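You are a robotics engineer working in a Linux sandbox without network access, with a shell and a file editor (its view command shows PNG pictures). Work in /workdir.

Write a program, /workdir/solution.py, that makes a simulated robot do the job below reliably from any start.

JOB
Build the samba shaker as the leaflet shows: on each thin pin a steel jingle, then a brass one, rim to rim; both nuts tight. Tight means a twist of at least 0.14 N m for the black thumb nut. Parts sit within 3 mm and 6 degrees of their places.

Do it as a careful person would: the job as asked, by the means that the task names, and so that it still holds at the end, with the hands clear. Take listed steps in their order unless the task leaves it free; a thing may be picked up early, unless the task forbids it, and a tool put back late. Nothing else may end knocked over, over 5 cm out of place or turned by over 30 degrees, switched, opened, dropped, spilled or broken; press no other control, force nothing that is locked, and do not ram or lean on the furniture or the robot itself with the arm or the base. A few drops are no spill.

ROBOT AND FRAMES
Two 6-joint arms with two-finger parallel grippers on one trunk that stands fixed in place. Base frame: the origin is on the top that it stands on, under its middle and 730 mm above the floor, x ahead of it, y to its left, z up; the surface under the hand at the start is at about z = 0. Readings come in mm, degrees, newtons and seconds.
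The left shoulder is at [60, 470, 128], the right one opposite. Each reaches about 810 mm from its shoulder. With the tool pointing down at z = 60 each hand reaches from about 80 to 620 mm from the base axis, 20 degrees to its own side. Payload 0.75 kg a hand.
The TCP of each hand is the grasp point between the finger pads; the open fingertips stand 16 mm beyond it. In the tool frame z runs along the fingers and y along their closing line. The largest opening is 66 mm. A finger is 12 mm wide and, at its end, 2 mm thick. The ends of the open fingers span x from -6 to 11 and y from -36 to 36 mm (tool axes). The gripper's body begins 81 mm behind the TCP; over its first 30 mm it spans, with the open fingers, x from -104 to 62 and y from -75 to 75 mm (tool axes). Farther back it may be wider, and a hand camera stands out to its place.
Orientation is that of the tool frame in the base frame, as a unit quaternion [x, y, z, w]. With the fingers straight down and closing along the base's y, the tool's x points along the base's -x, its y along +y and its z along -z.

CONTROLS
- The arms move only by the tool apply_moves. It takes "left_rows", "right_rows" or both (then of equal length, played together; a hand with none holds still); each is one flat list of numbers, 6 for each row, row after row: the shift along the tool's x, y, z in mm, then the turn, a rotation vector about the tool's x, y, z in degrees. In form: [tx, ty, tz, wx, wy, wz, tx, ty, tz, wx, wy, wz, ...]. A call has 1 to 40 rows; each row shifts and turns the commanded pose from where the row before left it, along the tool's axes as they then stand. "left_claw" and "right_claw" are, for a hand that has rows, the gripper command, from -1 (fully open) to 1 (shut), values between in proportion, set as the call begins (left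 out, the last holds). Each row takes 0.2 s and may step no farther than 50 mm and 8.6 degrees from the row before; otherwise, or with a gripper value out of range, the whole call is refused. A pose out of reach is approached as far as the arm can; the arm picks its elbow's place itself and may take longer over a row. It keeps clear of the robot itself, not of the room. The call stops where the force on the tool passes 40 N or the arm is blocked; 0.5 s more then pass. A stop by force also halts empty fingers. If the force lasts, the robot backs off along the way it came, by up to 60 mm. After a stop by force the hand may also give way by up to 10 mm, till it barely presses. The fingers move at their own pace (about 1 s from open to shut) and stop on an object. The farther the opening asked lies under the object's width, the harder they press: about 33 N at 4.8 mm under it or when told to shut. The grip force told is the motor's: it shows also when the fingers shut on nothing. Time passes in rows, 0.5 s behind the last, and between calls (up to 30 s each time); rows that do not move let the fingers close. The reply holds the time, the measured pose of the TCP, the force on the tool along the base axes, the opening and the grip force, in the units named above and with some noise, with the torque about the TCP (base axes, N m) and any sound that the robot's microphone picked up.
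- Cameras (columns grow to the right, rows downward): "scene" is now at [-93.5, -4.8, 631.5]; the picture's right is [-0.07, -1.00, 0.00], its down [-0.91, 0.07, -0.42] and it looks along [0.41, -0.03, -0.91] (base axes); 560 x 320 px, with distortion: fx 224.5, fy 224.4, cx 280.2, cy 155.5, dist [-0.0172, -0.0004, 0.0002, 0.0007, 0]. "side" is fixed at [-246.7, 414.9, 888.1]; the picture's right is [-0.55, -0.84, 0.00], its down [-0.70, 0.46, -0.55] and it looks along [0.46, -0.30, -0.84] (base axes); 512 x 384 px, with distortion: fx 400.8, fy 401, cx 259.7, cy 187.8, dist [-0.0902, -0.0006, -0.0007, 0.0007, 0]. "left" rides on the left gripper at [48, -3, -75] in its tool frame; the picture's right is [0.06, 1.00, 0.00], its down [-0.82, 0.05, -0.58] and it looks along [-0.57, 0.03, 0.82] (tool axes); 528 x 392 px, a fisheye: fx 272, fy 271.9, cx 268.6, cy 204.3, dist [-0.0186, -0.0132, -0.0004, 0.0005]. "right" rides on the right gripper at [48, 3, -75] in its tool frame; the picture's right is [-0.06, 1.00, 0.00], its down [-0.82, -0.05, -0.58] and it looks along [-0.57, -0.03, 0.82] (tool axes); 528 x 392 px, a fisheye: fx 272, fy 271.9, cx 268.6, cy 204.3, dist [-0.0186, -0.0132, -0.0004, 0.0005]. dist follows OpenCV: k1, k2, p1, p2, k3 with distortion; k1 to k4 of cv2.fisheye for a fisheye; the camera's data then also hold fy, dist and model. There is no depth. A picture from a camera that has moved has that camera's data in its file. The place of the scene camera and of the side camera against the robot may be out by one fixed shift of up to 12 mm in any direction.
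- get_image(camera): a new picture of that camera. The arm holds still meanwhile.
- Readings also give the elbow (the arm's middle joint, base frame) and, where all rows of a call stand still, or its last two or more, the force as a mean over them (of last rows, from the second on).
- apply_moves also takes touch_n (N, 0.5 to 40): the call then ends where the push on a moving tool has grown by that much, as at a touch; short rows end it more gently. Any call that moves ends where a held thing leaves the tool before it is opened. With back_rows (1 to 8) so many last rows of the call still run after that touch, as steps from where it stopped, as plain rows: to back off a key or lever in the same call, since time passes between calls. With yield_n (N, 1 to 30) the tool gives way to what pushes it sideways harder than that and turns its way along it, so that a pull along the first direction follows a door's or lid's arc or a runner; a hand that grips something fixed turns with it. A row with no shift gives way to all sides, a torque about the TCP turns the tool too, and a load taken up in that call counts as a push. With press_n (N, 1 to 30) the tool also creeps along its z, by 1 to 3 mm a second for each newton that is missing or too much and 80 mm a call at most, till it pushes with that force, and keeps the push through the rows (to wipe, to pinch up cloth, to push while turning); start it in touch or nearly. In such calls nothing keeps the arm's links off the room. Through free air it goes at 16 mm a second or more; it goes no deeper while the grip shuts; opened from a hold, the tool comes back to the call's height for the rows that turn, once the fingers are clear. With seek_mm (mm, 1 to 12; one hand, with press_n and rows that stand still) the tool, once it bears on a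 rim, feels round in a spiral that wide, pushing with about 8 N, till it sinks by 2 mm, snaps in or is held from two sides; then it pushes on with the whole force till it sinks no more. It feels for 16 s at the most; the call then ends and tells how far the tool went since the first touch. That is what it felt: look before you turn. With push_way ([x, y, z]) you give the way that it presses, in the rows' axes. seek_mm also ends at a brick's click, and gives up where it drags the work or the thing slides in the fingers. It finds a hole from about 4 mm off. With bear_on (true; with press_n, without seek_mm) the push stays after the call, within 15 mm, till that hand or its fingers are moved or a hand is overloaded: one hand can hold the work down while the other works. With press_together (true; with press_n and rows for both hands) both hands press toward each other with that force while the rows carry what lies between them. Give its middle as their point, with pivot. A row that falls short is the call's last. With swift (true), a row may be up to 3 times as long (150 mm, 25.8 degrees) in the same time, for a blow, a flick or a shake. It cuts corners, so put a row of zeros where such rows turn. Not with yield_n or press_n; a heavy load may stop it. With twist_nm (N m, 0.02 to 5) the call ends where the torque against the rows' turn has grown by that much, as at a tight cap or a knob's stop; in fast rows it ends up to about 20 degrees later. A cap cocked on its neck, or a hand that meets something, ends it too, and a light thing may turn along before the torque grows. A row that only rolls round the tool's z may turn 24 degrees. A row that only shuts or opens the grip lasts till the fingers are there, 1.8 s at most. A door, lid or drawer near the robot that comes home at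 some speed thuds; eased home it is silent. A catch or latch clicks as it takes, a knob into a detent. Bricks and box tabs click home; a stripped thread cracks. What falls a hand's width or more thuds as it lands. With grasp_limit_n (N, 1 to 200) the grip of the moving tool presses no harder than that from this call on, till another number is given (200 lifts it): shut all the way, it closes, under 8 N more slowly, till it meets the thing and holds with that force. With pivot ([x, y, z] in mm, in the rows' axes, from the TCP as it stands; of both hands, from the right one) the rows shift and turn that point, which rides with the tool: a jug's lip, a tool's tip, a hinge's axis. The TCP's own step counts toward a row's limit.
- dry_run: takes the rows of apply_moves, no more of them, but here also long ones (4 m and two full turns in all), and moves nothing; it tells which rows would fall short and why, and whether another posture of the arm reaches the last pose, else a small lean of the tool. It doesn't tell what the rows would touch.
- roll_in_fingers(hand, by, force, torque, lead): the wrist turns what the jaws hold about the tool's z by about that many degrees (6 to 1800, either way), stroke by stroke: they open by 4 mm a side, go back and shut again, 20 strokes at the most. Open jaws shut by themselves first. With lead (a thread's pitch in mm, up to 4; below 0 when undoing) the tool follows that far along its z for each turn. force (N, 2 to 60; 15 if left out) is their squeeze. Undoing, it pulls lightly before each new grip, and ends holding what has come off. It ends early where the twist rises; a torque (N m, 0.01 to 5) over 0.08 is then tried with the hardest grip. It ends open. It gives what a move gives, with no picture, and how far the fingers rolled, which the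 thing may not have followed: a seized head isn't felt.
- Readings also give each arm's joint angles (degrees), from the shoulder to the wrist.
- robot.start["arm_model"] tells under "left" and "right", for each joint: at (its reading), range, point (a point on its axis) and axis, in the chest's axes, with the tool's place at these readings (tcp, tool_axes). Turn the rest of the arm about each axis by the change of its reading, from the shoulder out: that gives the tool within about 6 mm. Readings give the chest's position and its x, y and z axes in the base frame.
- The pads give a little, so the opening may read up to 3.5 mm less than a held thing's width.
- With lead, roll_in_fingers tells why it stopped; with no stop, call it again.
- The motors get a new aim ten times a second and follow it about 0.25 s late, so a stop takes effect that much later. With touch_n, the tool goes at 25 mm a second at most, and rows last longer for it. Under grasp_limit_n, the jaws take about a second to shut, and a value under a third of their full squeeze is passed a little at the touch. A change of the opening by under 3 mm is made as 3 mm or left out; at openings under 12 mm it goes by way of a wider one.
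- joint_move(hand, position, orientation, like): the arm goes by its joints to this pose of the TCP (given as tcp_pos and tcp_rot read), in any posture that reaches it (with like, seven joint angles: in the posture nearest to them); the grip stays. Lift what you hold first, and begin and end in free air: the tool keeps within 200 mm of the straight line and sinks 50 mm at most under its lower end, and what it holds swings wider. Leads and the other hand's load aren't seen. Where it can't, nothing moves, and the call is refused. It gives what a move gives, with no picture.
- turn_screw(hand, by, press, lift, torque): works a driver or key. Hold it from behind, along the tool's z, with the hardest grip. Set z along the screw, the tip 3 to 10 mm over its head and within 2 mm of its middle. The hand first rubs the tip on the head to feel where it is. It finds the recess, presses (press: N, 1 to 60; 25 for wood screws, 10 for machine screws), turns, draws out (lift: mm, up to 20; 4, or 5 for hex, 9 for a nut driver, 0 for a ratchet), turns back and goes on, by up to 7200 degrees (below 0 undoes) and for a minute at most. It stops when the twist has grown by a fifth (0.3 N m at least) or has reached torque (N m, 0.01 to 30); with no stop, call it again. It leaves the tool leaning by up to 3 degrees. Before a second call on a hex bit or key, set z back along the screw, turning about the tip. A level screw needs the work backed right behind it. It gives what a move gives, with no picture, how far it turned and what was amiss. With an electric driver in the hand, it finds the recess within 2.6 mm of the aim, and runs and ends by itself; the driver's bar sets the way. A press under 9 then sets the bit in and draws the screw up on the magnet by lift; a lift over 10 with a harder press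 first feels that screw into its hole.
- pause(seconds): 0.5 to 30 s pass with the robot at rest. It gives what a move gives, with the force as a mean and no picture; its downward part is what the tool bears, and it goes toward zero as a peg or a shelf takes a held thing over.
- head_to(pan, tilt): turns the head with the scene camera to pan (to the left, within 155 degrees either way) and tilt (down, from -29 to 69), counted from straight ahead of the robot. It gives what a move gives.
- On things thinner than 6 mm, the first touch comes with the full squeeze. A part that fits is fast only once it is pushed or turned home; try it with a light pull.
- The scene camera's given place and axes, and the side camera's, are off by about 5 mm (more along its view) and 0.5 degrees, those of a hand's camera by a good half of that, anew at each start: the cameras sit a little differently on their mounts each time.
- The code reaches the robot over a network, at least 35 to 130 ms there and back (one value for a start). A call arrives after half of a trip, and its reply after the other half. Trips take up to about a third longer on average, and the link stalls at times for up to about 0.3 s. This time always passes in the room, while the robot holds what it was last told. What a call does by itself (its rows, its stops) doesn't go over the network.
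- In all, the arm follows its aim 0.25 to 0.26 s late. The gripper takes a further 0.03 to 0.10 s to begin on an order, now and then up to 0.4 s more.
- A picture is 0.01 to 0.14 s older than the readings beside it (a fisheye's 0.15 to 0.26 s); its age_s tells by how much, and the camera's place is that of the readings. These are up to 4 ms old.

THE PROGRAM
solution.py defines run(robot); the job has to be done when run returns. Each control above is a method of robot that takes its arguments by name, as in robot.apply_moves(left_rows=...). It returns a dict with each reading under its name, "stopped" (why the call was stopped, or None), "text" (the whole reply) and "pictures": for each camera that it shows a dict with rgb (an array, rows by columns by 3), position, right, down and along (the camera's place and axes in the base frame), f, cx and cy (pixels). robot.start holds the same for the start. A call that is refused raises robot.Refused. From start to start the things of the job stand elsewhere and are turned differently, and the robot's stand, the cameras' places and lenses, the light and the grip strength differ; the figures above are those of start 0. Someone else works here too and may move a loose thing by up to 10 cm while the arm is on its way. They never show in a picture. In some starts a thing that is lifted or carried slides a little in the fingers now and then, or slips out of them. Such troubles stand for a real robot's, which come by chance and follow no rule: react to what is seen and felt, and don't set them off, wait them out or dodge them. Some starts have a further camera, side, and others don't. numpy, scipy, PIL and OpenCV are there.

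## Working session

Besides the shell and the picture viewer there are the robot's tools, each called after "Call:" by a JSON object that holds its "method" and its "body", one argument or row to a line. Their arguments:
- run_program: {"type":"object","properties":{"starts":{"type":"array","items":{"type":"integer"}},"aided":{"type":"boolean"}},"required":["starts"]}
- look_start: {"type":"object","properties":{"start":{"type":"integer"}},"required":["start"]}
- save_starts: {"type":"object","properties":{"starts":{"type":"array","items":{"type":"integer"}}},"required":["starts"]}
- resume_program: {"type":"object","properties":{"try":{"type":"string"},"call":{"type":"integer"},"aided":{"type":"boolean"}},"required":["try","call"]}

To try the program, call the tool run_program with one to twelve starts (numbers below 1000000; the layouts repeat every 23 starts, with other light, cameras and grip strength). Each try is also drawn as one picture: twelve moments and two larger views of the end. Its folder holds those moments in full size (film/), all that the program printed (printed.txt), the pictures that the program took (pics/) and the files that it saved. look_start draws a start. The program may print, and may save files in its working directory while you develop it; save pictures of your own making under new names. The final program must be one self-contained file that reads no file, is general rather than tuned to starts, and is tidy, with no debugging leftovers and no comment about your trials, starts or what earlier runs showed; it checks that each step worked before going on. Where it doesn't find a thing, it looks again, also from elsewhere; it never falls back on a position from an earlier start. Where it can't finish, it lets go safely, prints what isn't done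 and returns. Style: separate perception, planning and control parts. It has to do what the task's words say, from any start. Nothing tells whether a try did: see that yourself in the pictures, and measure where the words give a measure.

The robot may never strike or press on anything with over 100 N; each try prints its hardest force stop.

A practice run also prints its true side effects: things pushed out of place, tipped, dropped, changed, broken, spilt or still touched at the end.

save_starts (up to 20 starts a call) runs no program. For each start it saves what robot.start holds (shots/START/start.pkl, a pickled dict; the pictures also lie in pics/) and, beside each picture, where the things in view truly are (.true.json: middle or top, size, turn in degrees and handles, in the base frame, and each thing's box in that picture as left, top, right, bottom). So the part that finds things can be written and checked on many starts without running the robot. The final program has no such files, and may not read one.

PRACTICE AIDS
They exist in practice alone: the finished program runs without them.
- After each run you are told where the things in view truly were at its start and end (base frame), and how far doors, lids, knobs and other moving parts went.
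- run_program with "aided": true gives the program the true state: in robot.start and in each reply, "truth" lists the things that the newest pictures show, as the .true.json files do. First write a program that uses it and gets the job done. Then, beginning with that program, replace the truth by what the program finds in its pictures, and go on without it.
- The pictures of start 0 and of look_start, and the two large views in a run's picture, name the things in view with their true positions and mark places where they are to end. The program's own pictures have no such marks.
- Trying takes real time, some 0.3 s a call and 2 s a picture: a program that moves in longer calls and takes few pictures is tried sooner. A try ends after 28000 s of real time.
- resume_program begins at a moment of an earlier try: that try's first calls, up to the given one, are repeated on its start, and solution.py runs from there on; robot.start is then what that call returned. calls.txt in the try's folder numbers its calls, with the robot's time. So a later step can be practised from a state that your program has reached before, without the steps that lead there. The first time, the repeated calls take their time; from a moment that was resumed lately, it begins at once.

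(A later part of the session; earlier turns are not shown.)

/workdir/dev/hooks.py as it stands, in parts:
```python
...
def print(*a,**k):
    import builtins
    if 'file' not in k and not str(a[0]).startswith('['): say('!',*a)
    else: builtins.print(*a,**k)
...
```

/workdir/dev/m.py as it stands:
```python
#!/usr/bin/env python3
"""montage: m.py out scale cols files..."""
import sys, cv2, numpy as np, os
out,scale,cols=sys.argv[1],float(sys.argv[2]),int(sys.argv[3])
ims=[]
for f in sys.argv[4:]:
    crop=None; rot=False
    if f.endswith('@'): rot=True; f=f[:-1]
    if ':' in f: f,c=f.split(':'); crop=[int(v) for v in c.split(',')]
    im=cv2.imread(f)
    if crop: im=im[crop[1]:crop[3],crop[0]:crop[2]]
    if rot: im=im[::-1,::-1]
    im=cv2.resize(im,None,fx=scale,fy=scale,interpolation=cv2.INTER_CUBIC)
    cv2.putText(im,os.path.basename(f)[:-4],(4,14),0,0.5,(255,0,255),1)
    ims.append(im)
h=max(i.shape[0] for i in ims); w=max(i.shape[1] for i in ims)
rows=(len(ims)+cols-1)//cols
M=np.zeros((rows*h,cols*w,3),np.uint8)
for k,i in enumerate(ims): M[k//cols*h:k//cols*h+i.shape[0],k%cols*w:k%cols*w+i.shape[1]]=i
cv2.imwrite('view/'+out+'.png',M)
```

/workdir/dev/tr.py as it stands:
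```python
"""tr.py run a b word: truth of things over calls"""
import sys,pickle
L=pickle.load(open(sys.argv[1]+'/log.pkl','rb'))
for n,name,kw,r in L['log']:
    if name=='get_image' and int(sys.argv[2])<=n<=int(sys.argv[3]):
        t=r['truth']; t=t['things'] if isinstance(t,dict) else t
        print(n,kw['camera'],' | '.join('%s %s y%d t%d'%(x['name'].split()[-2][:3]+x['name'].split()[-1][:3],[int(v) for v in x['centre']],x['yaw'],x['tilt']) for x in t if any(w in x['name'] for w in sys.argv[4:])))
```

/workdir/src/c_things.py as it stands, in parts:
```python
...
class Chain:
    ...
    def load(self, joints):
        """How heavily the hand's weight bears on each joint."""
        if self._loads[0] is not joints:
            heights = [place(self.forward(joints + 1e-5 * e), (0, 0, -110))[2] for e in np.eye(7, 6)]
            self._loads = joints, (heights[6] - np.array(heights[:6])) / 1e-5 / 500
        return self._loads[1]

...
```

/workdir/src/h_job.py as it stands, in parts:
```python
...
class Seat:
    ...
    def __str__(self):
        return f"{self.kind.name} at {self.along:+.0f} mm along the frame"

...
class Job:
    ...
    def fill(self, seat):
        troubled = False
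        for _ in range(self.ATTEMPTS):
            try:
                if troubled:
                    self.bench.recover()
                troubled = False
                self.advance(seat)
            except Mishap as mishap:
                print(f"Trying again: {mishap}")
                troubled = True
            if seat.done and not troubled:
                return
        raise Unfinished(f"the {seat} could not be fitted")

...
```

```bash
cd /workdir && grep -E "^\[[0-9]+\] (!|PLAN|   STOP|   SOUND)" runs/023_start3/log.txt | sed -E 's/ mm along the frame//; s/Trying again: //; s/ +/ /g' | cut -c1-175 | awk '/IDENT.*False/{n++; if(n>3) next} !/IDENT.*False/{n=0} {print}' | head -90
```

```text
[33] PLAN t=71 steel jingle at -95 cost 3.8 left tilt 13 from [350.9 316. 24. ] head 165 180 to [261.8 -91.1 12. ] 
[49] ! DROP steel jingle at [385.4 196.9 85.3]
[63] ! IDENT steel jingle True [394.6 157.7 7. ] lean 172 | 0.60/0.61@172 0.48/0.58@7 0.27/0.28@58 | truth [398, 157, 4] tilt 180 yaw -19
[63] PLAN t=123 steel jingle at -95 cost 3.9 left tilt 13 from [337.7 236.9 24. ] head 150 180 to [262.2 -94. 12. ] 
[78] SOUND ['heard: thud']
[79] ! DROP steel jingle at [354.1 127.5 125.9]
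[93] ! IDENT steel jingle True [357.3 121.4 6.5] lean 173 | 0.64/0.65@173 0.47/0.57@7 0.27/0.28@60 | truth [360, 121, 4] tilt 180 yaw -115
[93] PLAN t=178 steel jingle at -95 cost 33.9 left tilt 135 from [357. 121.1 9.9] head 345 0 to [262.9 -94. 12. ] via [420. 425. 45.] lean 65
[111] ! the steel jingle sits askew in the fingers
[138] ! IDENT steel jingle True [417.5 456.4 3.5] lean 0 | 0.86/0.90@2 0.65/0.74@178 0.22/0.25@58 | truth [421, 456, 4] tilt 0 yaw -92
[138] PLAN t=267 steel jingle at -95 cost 3.9 left tilt 13 from [417.5 456.4 0. ] head 60 180 to [262.6 -94.2 12. ] 
[171] PLAN t=308 steel jingle at -40 cost 2.8 left tilt 0 from [428.1 302.7 24. ] head 165 180 to [262.4 -39.7 12. ] 
[186] ! DROP steel jingle at [415.9 176.1 89.1]
[200] ! IDENT steel jingle True [419.6 171. 8.8] lean 12 | 0.46/0.68@12 0.31/0.55@168 0.21/0.28@129 | truth [423, 170, 9] tilt 16 yaw -82
[200] PLAN t=359 steel jingle at -40 cost 8.9 left tilt 13 from [418.9 170.7 5.4] head 30 180 to [263.3 -39.1 12. ] 
[228] PLAN t=396 steel jingle at +40 cost 35.4 left tilt 135 from [394.1 157.6 10.5] head 315 0 to [262.5 40.7 12. ] via [420. 425. 45.] lean 65
[243] ! the steel jingle sits askew in the fingers
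[269] ! IDENT steel jingle True [411.4 448.6 3.5] lean 0 | 0.83/0.87@2 0.68/0.74@172 0.22/0.25@60 | truth [416, 449, 4] tilt 0 yaw 165
[269] PLAN t=474 steel jingle at +40 cost 2.6 left tilt 0 from [411.4 448.6 0. ] head 60 180 to [262.6 41.5 12. ] 
[299] PLAN t=511 steel jingle at +95 cost 2.8 left tilt 0 from [413.6 224.7 24. ] head 150 180 to [262.2 96.5 12. ] 
[330] PLAN t=545 brass jingle at -95 cost 7.5 right tilt 0 from [ 329.5 -252.9 19. ] head 30 315 to [262.8 -94.1 19. ] 
[347] ! DROP brass jingle at [ 301.9 -153.5 86.6]
[361] ! IDENT brass jingle True [ 318.2 -126.1 8.6] lean 11 | 0.66/0.69@11 0.55/0.60@167 0.29/0.51@158 | truth [319, -128, 9] tilt 14 yaw -43
[361] PLAN t=598 brass jingle at -95 cost 16.0 right tilt 0 from [ 318.4 -126.7 5.2] head 300 315 to [263.2 -92.6 19. ] 
[392] PLAN t=632 brass jingle at -40 cost 7.7 right tilt 0 from [ 322.5 -173. 19. ] head 45 315 to [264.1 -37.4 19. ] 
[401] ! the fingers have missed the brass jingle
[415] ! IDENT brass jingle True [ 299.8 -148.4 13.6] lean 177 | 0.78/0.78@177 0.60/0.62@4 0.25/0.40@120 | truth [301, -150, 15] tilt 177 yaw -179
[415] PLAN t=668 brass jingle at -40 cost 40.7 right tilt 135 from [ 299.7 -148.4 17.1] head 30 0 to [263. -37.7 19. ] via [ 395. -425. 45.] lean 65
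[430] SOUND ['heard: thud']
[431] ! DROP brass jingle at [ 387.8 -417.1 113.2]
[445] ! IDENT brass jingle True [ 403.5 -469. 3.3] lean 179 | 0.97/0.99@179 0.80/0.80@13 0.15/0.36@59 | truth [405, -470, 4] tilt 180 yaw 80
[445] PLAN t=730 brass jingle at -40 cost 7.7 right tilt 0 from [ 413.2 -253.2 19. ] head 30 315 to [262.7 -38.1 19. ] 
[460] ! DROP brass jingle at [ 377. -167.8 88.6]
[474] ! IDENT brass jingle True [ 372.3 -159.6 14. ] lean 2 | 0.59/0.59@2 0.36/0.49@171 0.24/0.50@159 | truth [373, -161, 14] tilt 0 yaw -113
[474] PLAN t=786 brass jingle at -40 cost 25.1 right tilt 0 from [ 372.5 -159.6 10.5] head 210 315 to [263.5 -38.6 19. ] 
[489] ! the fingers have missed the brass jingle
[506] ! IDENT brass jingle True [ 381.6 -155.5 13.9] lean 3 | 0.68/0.70@3 0.43/0.56@176 0.22/0.54@149 | truth [382, -157, 14] tilt 0 yaw -104
[506] PLAN t=832 brass jingle at -40 cost 26.5 right tilt 0 from [ 381.8 -155.4 10.4] head 195 315 to [263. -38.3 19. ] 
[549] PLAN t=876 brass jingle at +40 cost 8.1 right tilt 0 from [ 427.7 -164.1 19. ] head 45 0 to [263.8 41. 19. ] 
[561] ! the fingers have missed the brass jingle
[575] ! IDENT brass jingle True [ 406.1 -128.5 3.5] lean 177 | 0.90/0.92@177 0.72/0.77@7 0.26/0.45@52 | truth [407, -131, 4] tilt 180 yaw 164
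[575] ! FAILED no brass jingle can be brought to its place
[578] ! FAILED no brass jingle can be brought to its place
[579] PLAN t=955 spacer at +0 cost 2.3 left tilt 0 from [247.6 322.5 0. ] head 315 195 to [263. -1.3 12. ] 
[612] PLAN t=1015 spacer at -135 cost 3.1 right tilt 7 from [ 556.6 -227.9 0. ] head 30 345 to [ 262.5 -136.7 12. ] 
[630] SOUND ['heard: thud, thud']
[631] ! DROP spacer at [ 425.1 -153.5 91.5]
[645] ! IDENT spacer True [476.9 -96. 5.9] lean 90 | 0.84/0.88@90 0.83/0.88@90 0.63/0.76@114 | truth [478, -98, 7] tilt 90 yaw -102
[645] PLAN t=1070 spacer at -135 cost 5.9 right tilt 105 from [462.2 -93. 5.9] head 0 0 to [ 263.2 -136.5 12. ] via [ 70. -150. 8.] lean 90
[678] ! IDENT spacer True [ 88.6 -133.2 4.5] lean 89 | 0.90/0.98@91 0.90/0.97@90 0.52/0.70@59 | truth [89, -134, 7] tilt 90 yaw -81
[678] PLAN t=1138 spacer at -135 cost 18.0 right tilt -45 from [ 73.8 -135.5 4.3] head 180 285 to [ 262.8 -136. 12. ] via [ 370. -375. 0.] lean 0
[714] ! IDENT spacer True [ 401.4 -346.7 7.1] lean 88 | 0.93/0.95@92 0.92/0.95@89 0.53/0.67@65 | truth [403, -349, 7] tilt 90 yaw -87
[714] PLAN t=1202 spacer at -135 cost 17.3 right tilt -45 from [ 416.4 -345.7 6.7] head 180 285 to [ 262.7 -136.1 12. ] via [ 370. -375. 0.] lean 0
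[717] ! the spacer is not where it was
[730] ! IDENT spacer True [ 401.4 -346.7 7.2] lean 89 | 0.96/0.98@91 0.96/0.98@91 0.48/0.61@65 | truth [403, -349, 7] tilt 90 yaw -87
[730] PLAN t=1241 spacer at -135 cost 17.6 right tilt -45 from [ 416.4 -345.9 7. ] head 180 285 to [ 262.4 -136.5 12. ] via [ 370. -375. 0.] lean 0
[733] ! the spacer is not where it was
[746] ! IDENT spacer True [ 401.2 -346.7 7. ] lean 90 | 0.92/0.94@90 0.92/0.94@89 0.32/0.52@40 | truth [403, -349, 7] tilt 90 yaw -87
[746] PLAN t=1281 spacer at -135 cost 35.0 right tilt 55 from [ 386.2 -347.5 6.9] head 30 300 to [ 263. -136.8 12. ] via [ 370. -375. 0.] lean 0
[749] ! the spacer is not where it was
[762] ! IDENT spacer True [ 401.2 -346.7 7.3] lean 89 | 0.95/0.97@91 0.95/0.97@89 0.49/0.63@65 | truth [403, -349, 7] tilt 90 yaw -87
[762] PLAN t=1314 spacer at -135 cost 17.4 right tilt -45 from [ 416.2 -346. 7. ] head 180 285 to [ 263.2 -136.7 12. ] via [ 370. -375. 0.] lean 0
[765] ! the spacer is not where it was
[778] ! IDENT spacer True [ 401.2 -346.7 7.2] lean 90 | 0.95/0.96@90 0.95/0.96@90 0.33/0.50@141 | truth [403, -349, 7] tilt 90 yaw -87
[778] PLAN t=1356 spacer at -135 cost 17.7 right tilt -45 from [ 416.2 -345.8 7.2] head 180 285 to [ 262.5 -136.5 12. ] via [ 370. -375. 0.] lean 0
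[781] ! the spacer is not where it was
[794] ! IDENT spacer True [ 401.3 -346.7 7. ] lean 90 | 0.96/0.98@90 0.95/0.98@90 0.35/0.54@42 | truth [403, -349, 7] tilt 90 yaw -87
[794] PLAN t=1396 spacer at -135 cost 17.8 right tilt -45 from [ 416.3 -345.9 6.9] head 180 285 to [ 263.2 -136.9 12. ] via [ 370. -375. 0.] lean 0
[797] ! the spacer is not where it was
[810] ! IDENT spacer True [ 401. -346.7 7.3] lean 89 | 0.93/0.95@91 0.92/0.94@89 0.54/0.66@66 | truth [403, -349, 7] tilt 90 yaw -87
[810] PLAN t=1438 spacer at -135 cost 17.1 right tilt -45 from [ 415.9 -345.9 6.9] head 180 285 to [ 263.1 -136.8 12. ] via [ 370. -375. 0.] lean 0
[813] ! the spacer is not where it was
[826] ! IDENT spacer True [ 401. -346.5 7.1] lean 90 | 0.95/0.97@90 0.95/0.98@89 0.51/0.63@114 | truth [403, -349, 7] tilt 90 yaw -87
[826] PLAN t=1480 spacer at -135 cost 35.1 right tilt 55 from [ 386. -347.3 7. ] head 30 300 to [ 263.4 -136.9 12. ] via [ 370. -375. 0.] lean 0
[829] ! the spacer is not where it was
[842] ! IDENT spacer True [ 401.1 -346.5 7.2] lean 90 | 0.92/0.94@90 0.92/0.94@90 0.31/0.52@40 | truth [403, -349, 7] tilt 90 yaw -87
[842] PLAN t=1514 spacer at -135 cost 35.1 right tilt 55 from [ 386.1 -347.2 7.1] head 30 300 to [ 263.6 -136.7 12. ] via [ 370. -375. 0.] lean 0
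[845] ! the spacer is not where it was
[858] ! IDENT spacer True [ 401. -346.7 7.2] lean 90 | 0.94/0.95@90 0.93/0.95@89 0.33/0.51@141 | truth [403, -349, 7] tilt 90 yaw -87
[858] PLAN t=1548 spacer at -135 cost 35.0 right tilt 55 from [ 386. -347.6 7.1] head 30 345 to [ 263. -136.8 12. ] via [ 70. -150. 0.] lean 0
[861] ! the spacer is not where it was
[874] ! IDENT spacer True [ 401.1 -346.5 6.9] lean 90 | 0.96/0.98@90 0.96/0.98@90 0.34/0.53@142 | truth [403, -349, 7] tilt 90 yaw -87
[874] PLAN t=1584 spacer at -135 cost 35.0 right tilt 55 from [ 386.1 -347.4 6.9] head 30 345 to [ 263. -136.7 12. ] via [ 70. -150. 0.] lean 0
[877] ! the spacer is not where it was
[877] ! FAILED the spacer at -135 could not be fitted
[890] ! IDENT spacer True [ 401.1 -346.6 6.7] lean 88 | 0.94/0.98@88 0.94/0.97@91 0.34/0.52@141 | truth [403, -349, 7] tilt 90 yaw -87
[890] PLAN t=1618 spacer at +135 cost 35.1 right tilt 55 from [ 386.1 -347.5 6.2] head 30 0 to [262. 133.2 12. ] via [195. -25. 0.] lean 0
[893] ! the spacer is not where it was
[906] ! IDENT spacer True [ 401. -346.6 7.4] lean 90 | 0.96/0.98@90 0.96/0.97@90 0.32/0.50@141 | truth [403, -349, 7] tilt 90 yaw -87
[906] PLAN t=1652 spacer at +135 cost 19.0 right tilt -40 from [ 415.9 -345.8 7.3] head 180 30 to [262.1 133.1 12. ] via [195. -25. 0.] lean 0
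```

```bash
cd /workdir && L=runs/023_start3/log.txt; show(){ awk -v a=$2 -v b=$3 '{n=substr($1,2)+0} n>=a&&n<=b' $1 | sed -E 's/ +/ /g' | cut -c1-${4:-170}; }; declare -f show > dev/show.sh; show $L 361 402; python3 dev/tr.py runs/023_start3 361 410 brass board | cut -c1-260
```

```text
[361] look right z 109 peg 0.74 | rai!!! 0.80 [ 0.6 -0.2 -1.1] | fra 0.66 [ 0.9 0.4 -1. ]
[361] ! IDENT brass jingle True [ 318.2 -126.1 8.6] lean 11 | 0.66/0.69@11 0.55/0.60@167 0.29/0.51@158 | truth [319, -128, 9] tilt 14 yaw -43
[361] PLAN t=598 brass jingle at -95 mm along the frame cost 16.0 right tilt 0 from [ 318.4 -126.7 5.2] head 300 315 to [263.2 -92.6 19. ] 
[364] look right z 103 peg 1.00 | peg 0.77 | rai 1.00 [ 1.4 0.2 -2.2] | fra 0.72 [-0.8 0.5 -0.2]
[364] measure bra 0.73 [ 0.8 0.8 -3.5]
[367] look right z 37 peg 0.52 | fra 0.80 [0.3 0.2 1. ]
[367] measure bra 0.79 [-0.9 -0.7 3.1]
[368] settle True 0 [-0.1 0.1 0.6] rot [ 0.2 -0.1 -0.1]
[369] opening 0 -> 45.0
[372] look right z 107 hold 0.94/0.95 [ 2. 0. 17.2] tilt [-0.4 0. ] peg 0.71 | rai 1.00 [ 1.1 0.1 -1.3] | fra 0.70 [-0.5 0.3 0.2]
[375] look right z 101 hold 0.95/0.95 [ 2. 0. 17.2] tilt [-0.4 -0. ] peg 0.84 | fra 0.93 [ 0.4 -0.3 0.1]
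[379] look right z 68 hold 0.95/0.96 [ 2. 0.1 17.2] tilt [-0.4 0. ] peg 0.88 | peg 0.76 | rai!!! 0.72 [-1.4 -0.5 1.6] | fra 0.91 [ 1.1 -0. -0.4]
[382] settle True 3 [0.4 0.9 6.5] rot [ 0.8 -0.6 0.1]
[385] dip [-0.2 -1. -8.8] rot [-0.9 0.2 0.1] F [-1.7 -3.2 0.4]
[386] push [ 0.4 1. -0.6] F [0. 1.5 2.7]
[388] look right z 37 hold 0.81/0.84 [ 1.9 0.1 17.3] tilt [-0.4 0.1] peg 0.69 | rai 1.00 [-1.4 -0.3 1.9] | fra 0.92 [ 1.5 -0.2 -0.7]
[388] PECK brass jingle True gap 0.8
[389] opening 54 -> 53.9
[392] look right z 103 peg 0.93 | peg 0.80 | rai!!! 0.67 [-2. -1. 0.1] | fra 0.79 [-0.2 0.5 -0.1]
[392] inspect 0.75 [ 1.4 -0.8 -1.2 3. 4.4 -0. ]
[392] PLAN t=632 brass jingle at -40 mm along the frame cost 7.7 right tilt 0 from [ 322.5 -173. 19. ] head 45 315 to [264.1 -37.4 19. ] 
[395] look right z 104 peg 0.79 | rai 0.94 [ 1.8 0.7 -2.1] | fra 0.60 [-1.6 -0.7 0. ]
[395] measure bra 0.58 [-10.3 -0.9 -0.7]
[398] look right z 49 peg 0.95 | fra 0.57 [-1.3 -0.6 0.5]
[398] measure bra 0.66 [ 0. -0. -0.8]
[400] settle True 1 [0.1 0.2 0.7] rot [-0.3 0.3 0.1]
[401] opening 0 -> 5.9
[401] ! Trying again: the fingers have missed the brass jingle
[402] opening 32 -> 31.9
361 right brajin [312, -171, 21] y-92 t28 | brajin [406, -173, 23] y-88 t0 | brajin [319, -128, 9] y-43 t14 | brajin [408, -251, 23] y-88 t0 | pegboa [368, -213, 16] y-88 t0
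364 right brajin [312, -171, 21] y-92 t28 | brajin [406, -173, 23] y-88 t0 | brajin [319, -128, 9] y-43 t14 | brajin [408, -251, 23] y-88 t0 | pegboa [368, -213, 16] y-88 t0
367 right brajin [312, -171, 21] y-92 t28 | brajin [406, -173, 23] y-88 t0 | brajin [319, -128, 9] y-43 t14 | brajin [408, -251, 23] y-88 t0 | pegboa [368, -213, 16] y-88 t0
372 right brajin [311, -176, 21] y-94 t28 | brajin [406, -173, 23] y-88 t0 | brajin [319, -129, 94] y-42 t15 | brajin [408, -251, 23] y-88 t0 | pegboa [368, -214, 16] y-88 t0
375 right brajin [311, -176, 21] y-94 t28 | brajin [406, -173, 23] y-88 t0 | brajin [263, -93, 88] y-91 t5 | brajin [408, -251, 23] y-88 t0 | pegboa [368, -214, 16] y-88 t0
379 right brajin [311, -176, 21] y-94 t28 | brajin [406, -173, 23] y-88 t0 | brajin [265, -94, 55] y-51 t4 | brajin [408, -251, 23] y-88 t0 | pegboa [368, -214, 16] y-88 t0
388 right brajin [311, -176, 21] y-94 t28 | brajin [406, -173, 23] y-88 t0 | brajin [265, -94, 25] y-51 t5 | brajin [408, -251, 23] y-88 t0 | pegboa [368, -214, 16] y-88 t0
392 right brajin [311, -176, 21] y-94 t28 | brajin [406, -173, 23] y-88 t0 | brajin [265, -94, 23] y-51 t0 | brajin [408, -251, 23] y-88 t0 | pegboa [368, -214, 16] y-88 t0
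395 right brajin [311, -176, 21] y-94 t28 | brajin [406, -173, 23] y-88 t0 | brajin [265, -94, 23] y-51 t0 | brajin [408, -251, 23] y-88 t0 | pegboa [368, -214, 16] y-88 t0
398 right brajin [311, -176, 21] y-94 t28 | brajin [406, -173, 23] y-88 t0 | brajin [265, -94, 23] y-51 t0 | brajin [408, -251, 23] y-88 t0 | pegboa [368, -214, 16] y-88 t0
405 scene brajin [301, -150, 15] y-179 t177 | brajin [416, -175, 23] y-91 t0 | brajin [265, -94, 23] y-51 t0 | brajin [414, -253, 23] y-91 t0
406 scene brajin [301, -150, 15] y-179 t177 | brajin [416, -175, 23] y-91 t0 | brajin [265, -94, 23] y-51 t0 | brajin [414, -253, 23] y-91 t0
409 right brajin [301, -150, 15] y-179 t177 | brajin [416, -175, 23] y-91 t0 | brajin [265, -94, 23] y-51 t0 | brajin [414, -253, 23] y-91 t0 | pegboa [376, -214, 16] y-92 t0
```

```bash
cd /workdir && . dev/show.sh; L=runs/023_start3/log.txt; show $L 474 489 150; show $L 549 561 150; python3 dev/tr.py runs/023_start3 474 560 brass | grep -E "^(474|48|549|55)" | cut -c1-200; python3 dev/m.py m1 0.85 2 runs/023_start3/v0{474,480,552,717}.jpg 2>&1 | tail -1; ls runs/023_start3/v04[78]* runs/023_start3/v055*
```

```text
[474] look right z 111 peg 0.72 | peg!!! 0.17 | rai 0.73 [-0.3 -1.3 -0.3] | fra 0.90 [ 0.4 -0.5 -0.4]
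[474] ! IDENT brass jingle True [ 372.3 -159.6 14. ] lean 2 | 0.59/0.59@2 0.36/0.49@171 0.24/0.50@159 | truth [373, -161, 14] tilt 0 yaw -113
[474] PLAN t=786 brass jingle at -40 mm along the frame cost 25.1 right tilt 0 from [ 372.5 -159.6 10.5] head 210 315 to [263.5 -38.6 19. ] 
[477] look right z 101 peg!!! 0.22 | fra 0.61 [-0.9 0.1 0.1]
[477] measure bra 0.63 [-0.3 0.4 1. ]
[480] look right z 40 peg!!! 0.21 | fra!!! 0.35 [ 0.2 -0.4 -0.1]
[480] measure bra 0.90 [ 0.1 -0.4 0.3]
[488] settle False 7 [0.9 3.2 6.8] rot [-0.9 1.2 0. ]
[489] opening 0 -> 38.8
[489] ! Trying again: the fingers have missed the brass jingle
[549] look right z 96 peg 0.92 | peg!!! 0.38 | rai!!! 0.51 [-1.1 -0.5 0.3] | fra 0.97 [ 0. -1.7 0.1]
[549] inspect 0.77 [ 1. -0.9 -1.1 2.7 5.7 0. ]
[549] PLAN t=876 brass jingle at +40 mm along the frame cost 8.1 right tilt 0 from [ 427.7 -164.1 19. ] head 45 0 to [263.8 41. 19. ] 
[553] look right z 98 peg!!! 0.23 | fra 0.98 [ 1.5 0.1 -1.3]
[553] measure bra 0.96 [-1.9 6.9 -1.6]
[556] look right z 43 peg!!! 0.26 
[556] measure bra 0.88 [ 0.3 -0.3 -0.1]
[560] settle True 3 [-0.8 -0.4 -0.8] rot [ 0.1 0.7 -0.1]
[561] opening 0 -> 1.6
[561] ! Trying again: the fingers have missed the brass jingle
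474 right brajin [405, -470, 4] y80 t180 | brajin [412, -173, 27] y-97 t39 | brajin [265, -94, 23] y-51 t0 | brajin [373, -161, 14] y-113 t0
480 right brajin [405, -470, 4] y80 t180 | brajin [412, -173, 27] y-97 t39 | brajin [265, -94, 23] y-51 t0 | brajin [373, -161, 14] y-113 t0
549 right brajin [405, -470, 4] y80 t180 | brajin [427, -157, 21] y-98 t28 | brajin [265, -96, 23] y-51 t0 | brajin [265, -41, 23] y-91 t0
553 right brajin [405, -470, 4] y80 t180 | brajin [427, -157, 21] y-98 t28 | brajin [265, -96, 23] y-51 t0 | brajin [265, -41, 23] y-91 t0
556 right brajin [405, -470, 4] y80 t180 | brajin [427, -157, 21] y-98 t28 | brajin [265, -96, 23] y-51 t0 | brajin [265, -41, 23] y-91 t0

runs/023_start3/v0471.jpg
runs/023_start3/v0474.jpg
runs/023_start3/v0477.jpg
runs/023_start3/v0480.jpg
runs/023_start3/v0553.jpg
runs/023_start3/v0556.jpg
```

```bash
cd /workdir && python3 dev/m.py m1 0.8 2 runs/023_start3/v0{474,480,553,717}.jpg
```

```text
(no output)
```

View /workdir/view/m1.png

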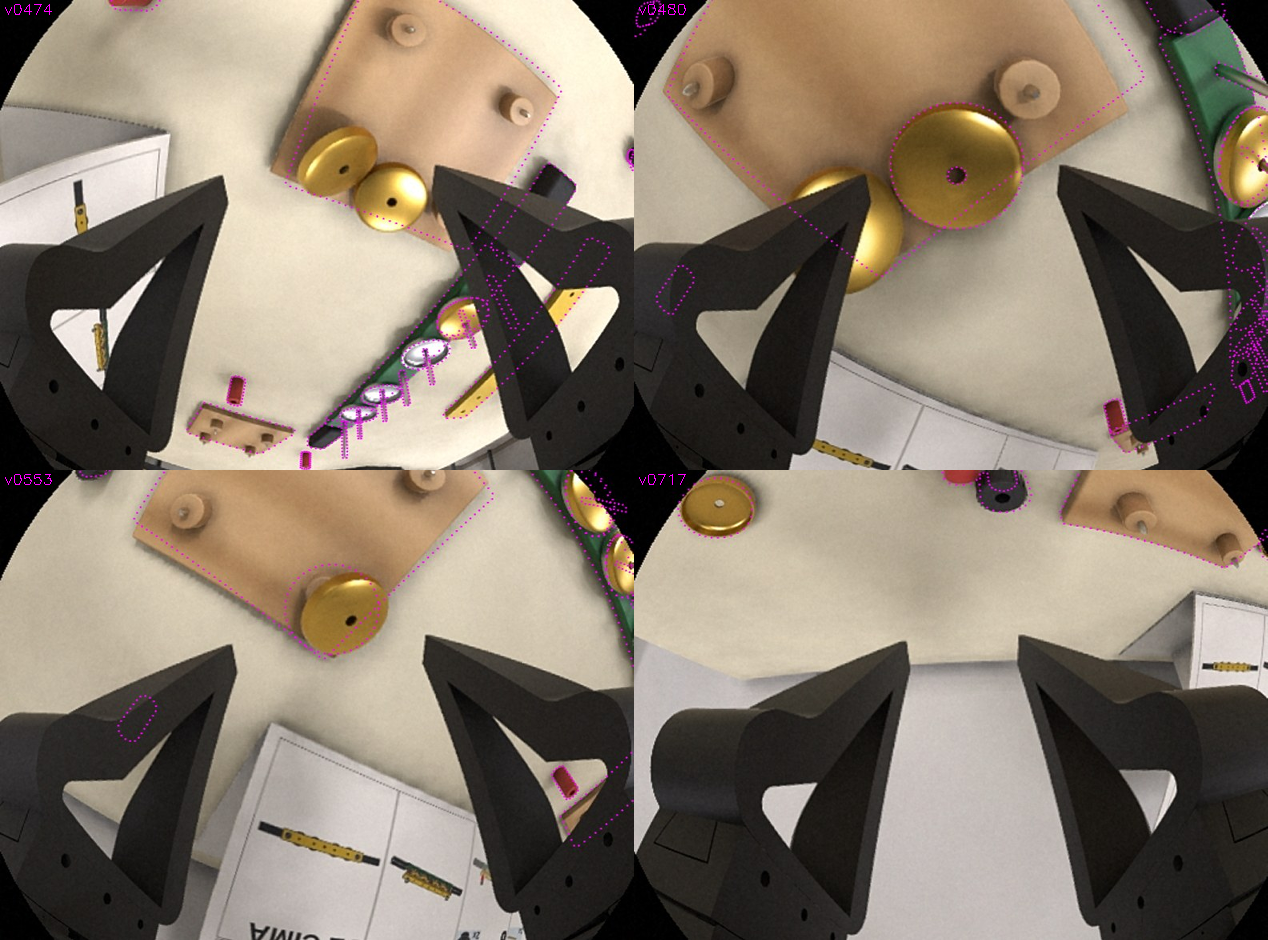

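```bash
cd /workdir && . dev/show.sh; show runs/023_start3/log.txt 678 702 150; echo; show runs/023_start11/log.txt 1359 1397 130 | grep -v "look"; show runs/023_start11/log.txt 1411 1499 170| grep -v "look.*z 1[01]" ; python3 - <<'E'
import pickle,numpy as np
np.set_printoptions(precision=0,suppress=True,linewidth=200)
for run,ns in (('023_start11',(1395,1396,1397,1495,1496,1497)),):
    L=pickle.load(open('runs/'+run+'/log.pkl','rb'))
    for n,name,kw,r in L['log']:
        if n in ns and 'left_tcp_pos' in r: print(n,name,[(k,len(v)//6) for k,v in kw.items() if 'rows' in k],r['left_tcp_pos'],r['left_joint angles'],r['right_tcp_pos'],r['right_joint angles'],r['left_contact_force'])
E
```

```text
[678] look right z 106 rai 0.94 [-0.4 0.7 0.2] | fra 0.76 [-0.2 0.1 -0.2]
[678] ! IDENT spacer True [ 88.6 -133.2 4.5] lean 89 | 0.90/0.98@91 0.90/0.97@90 0.52/0.70@59 | truth [89, -134, 7] tilt 90 yaw -81
[678] PLAN t=1138 spacer at -135 mm along the frame cost 18.0 right tilt -45 from [ 73.8 -135.5 4.3] head 180 285 to [ 262.8 -136. 12. ] via [ 370. -3
[681] look right z 106 
[681] measure spa 1.00 [-0.8 0. 0.9]
[684] look right z 37 rai!!! 0.47 [-1. 0.3 -0.1]
[684] measure spa 1.00 [-0.6 -0.1 0.9]
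[692] settle False 7 [2.5 6. 1.8] rot [-5.1 10.9 5.1]
[693] opening 0 -> 13.9
[696] look right z 111 hold 0.72/0.90 [-6.1 -2.4 32.7] tilt [32.7 5.1] 
[699] look right z 120 hold 0.66/0.90 [-3.8 -2.4 36.1] tilt [26.1 4.8] peg 1.00 | rai 0.78 [1.1 0.8 1.1] | fra 0.69 [-0.9 -0.6 0.4]
[701] dip [5. 3.6 9.1] rot [4.5 0.7 1.4] F [-5.2 -1.2 -0.2]
[702] opening 24 -> 23.9

[1359] ! IDENT thumb nut True [414.4 -39.7 9.9] lean 88 | 0.73/0.74@88 0.45/0.57@11 0.45/0.56@44 | truth [414, -42, 11] tilt 90 ya
[1359] PLAN t=1964 thumb nut at +135 mm along the frame cost 23.8 right tilt -40 from [420.4 -32.4 9.6] head 165 120 to [294.8 154
[1362] measure thu 0.92 [-0.9 -1.1 1.6]
[1365] measure thu 0.85 [-0.2 -0.3 -0.6]
[1373] settle False 7 [0.4 0.1 1.3] rot [1.3 1.4 1.2]
[1374] opening 0 -> 20.7
[1382] dip [ 1.8 10.8 151.4] rot [ 3.1 1.4 -0.9] F [ 2.1 -9. -1.5]
[1383] SOUND ['heard: thud']
[1383] opening 30 -> 29.7
[1386] overview missing ['thumb nut']
[1395] ! IDENT thumb nut False [254.1 246.6 0. ] lean 3 | | truth [141, 28, 11] tilt 90 yaw 16
[1397] ! Trying again: row 1 steps farther than a row can; nothing moved
[1411] ! IDENT thumb nut True [141.1 27.9 11.5] lean 91 | 0.73/0.74@91 0.41/0.50@12 0.41/0.50@15 | truth [141, 28, 11] tilt 90 yaw 16
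[1411] PLAN t=2063 thumb nut at +135 mm along the frame cost 4.0 left tilt -90 from [143.7 18.7 11.8] head 180 180 to [294.4 154.8 57.4] via [120. 150. 11.] lean 90
[1414] measure thu 0.82 [-0.1 -0. 1.4]
[1417] look left z 47 fra 0.97 [-0.1 -0.1 0. ] | rai 0.71 [-0.1 -0. -0.1]
[1417] measure thu 0.68 [0.2 0.6 0.8]
[1419] settle True 1 [0.2 0.4 0.9] rot [-0.3 0.3 -0.1]
[1420] opening 0 -> 20.7
[1432] dip [-0.5 -0.1 1.6] rot [ 0. 0. -0.7] F [1.5 1.8 5.8]
[1433] opening 30 -> 30.5
[1436] overview missing ['thumb nut']
[1445] ! IDENT thumb nut True [111.3 146.3 10.7] lean 90 | 0.81/0.81@90 0.61/0.68@3 0.54/0.61@26 | truth [112, 146, 11] tilt 90 yaw 115
[1445] PLAN t=2134 thumb nut at +135 mm along the frame cost 20.4 left tilt 50 from [119.8 150.5 10.8] head 0 210 to [294.3 154.7 57.4] via [120. 150. 0.] lean 0
[1448] look left z 94 fra 0.99 [-0.1 0.4 -0.1] | rai 0.59 [-0.2 -0. 0.3]
[1448] measure thu 0.67 [1.9 1.3 1.5]
[1451] look left z 44 fra 0.96 [-0.1 0. -0.2] | spa 0.93 [0.6 0.1 1. ]
[1451] measure thu 0.53 [ 0.1 -0.3 -0. ]
[1452] settle True 0 [-0.4 0.3 1.1] rot [ 0.1 -0.2 -0.2]
[1453] opening 0 -> 20.2
[1461] dip [-2.5 -1.3 8.3] rot [-1.1 -0.5 -1.1] F [ 1.1 -0.1 -0.2]
[1462] opening 30 -> 30.2
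[1465] overview missing ['thumb nut']
[1474] ! IDENT thumb nut True [110.2 167.3 11. ] lean 91 | 0.71/0.72@91 0.45/0.55@12 0.41/0.44@96 | truth [111, 168, 11] tilt 90 yaw -159
[1474] PLAN t=2202 thumb nut at +135 mm along the frame cost 16.9 left tilt -40 from [113.5 158.4 11.2] head 180 195 to [294.2 154.7 57.4] via [120. 150. 0.] lean 0
[1477] measure thu 0.90 [0.7 0. 0.6]
[1480] look left z 42 fra 0.92 [ 0.2 0.2 -0.1] | rai 1.00 [-0.2 -0.1 -0.6] | spa 0.59 [ 0.1 -0. 0.4]
[1480] measure thu 0.86 [ 0.3 0.4 -0.6]
[1488] settle False 7 [-5.2 3.7 0.9] rot [-11.4 -6.5 -1.4]
[1489] opening 0 -> 20.4
[1495] look left z 93 hold 1.00/1.00 [-7.6 0.4 28.6] tilt [27.1 -1.2] peg 0.91 | fra 1.00 [0.4 0.2 0.3] | rai 0.78 [-0.1 -0.1 0.2]
[1497] STOPPED apply_moves stopped in row 3 (left hand): the force on the tool passed its limit at 40 N (the readings are from after the stop); the commanded pose is now 
[1497] ! Trying again: stopped in row 3 (left hand): the force on the tool passed its limit at 40 N (the readings are from after the stop); the commanded pose is now the 
1396 apply_moves [('left_rows', 27)] [255.1, 598.3, 264.4] [-35.3, -24.2, 0.0, 106.9, 2.2, 96.1, -2.8] [120.3, 147.0, 182.0] [95.4, 57.2, 0.0, 13.9, -36.4, 93.5, -114.3] [1.0, -0.7, -2.4]
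1496 apply_moves [('left_rows', 7)] [122.6, 133.9, 27.0] [78.0, 33.8, 0.0, 89.1, 2.6, 96.4, -1.1] [242.3, -595.5, 256.7] [-34.4, -24.0, 0.0, 108.3, -0.2, 98.5, 0.5] [1.9, -7.1, 7.9]
1497 apply_moves [('left_rows', 3)] [122.4, 134.6, 24.1] [78.1, 42.4, 0.0, 80.4, 2.5, 109.2, 0.2] [242.3, -595.5, 256.7] [-34.4, -24.0, 0.0, 108.3, -0.2, 98.5, 0.5] [1.0, -2.1, 4.3]
```

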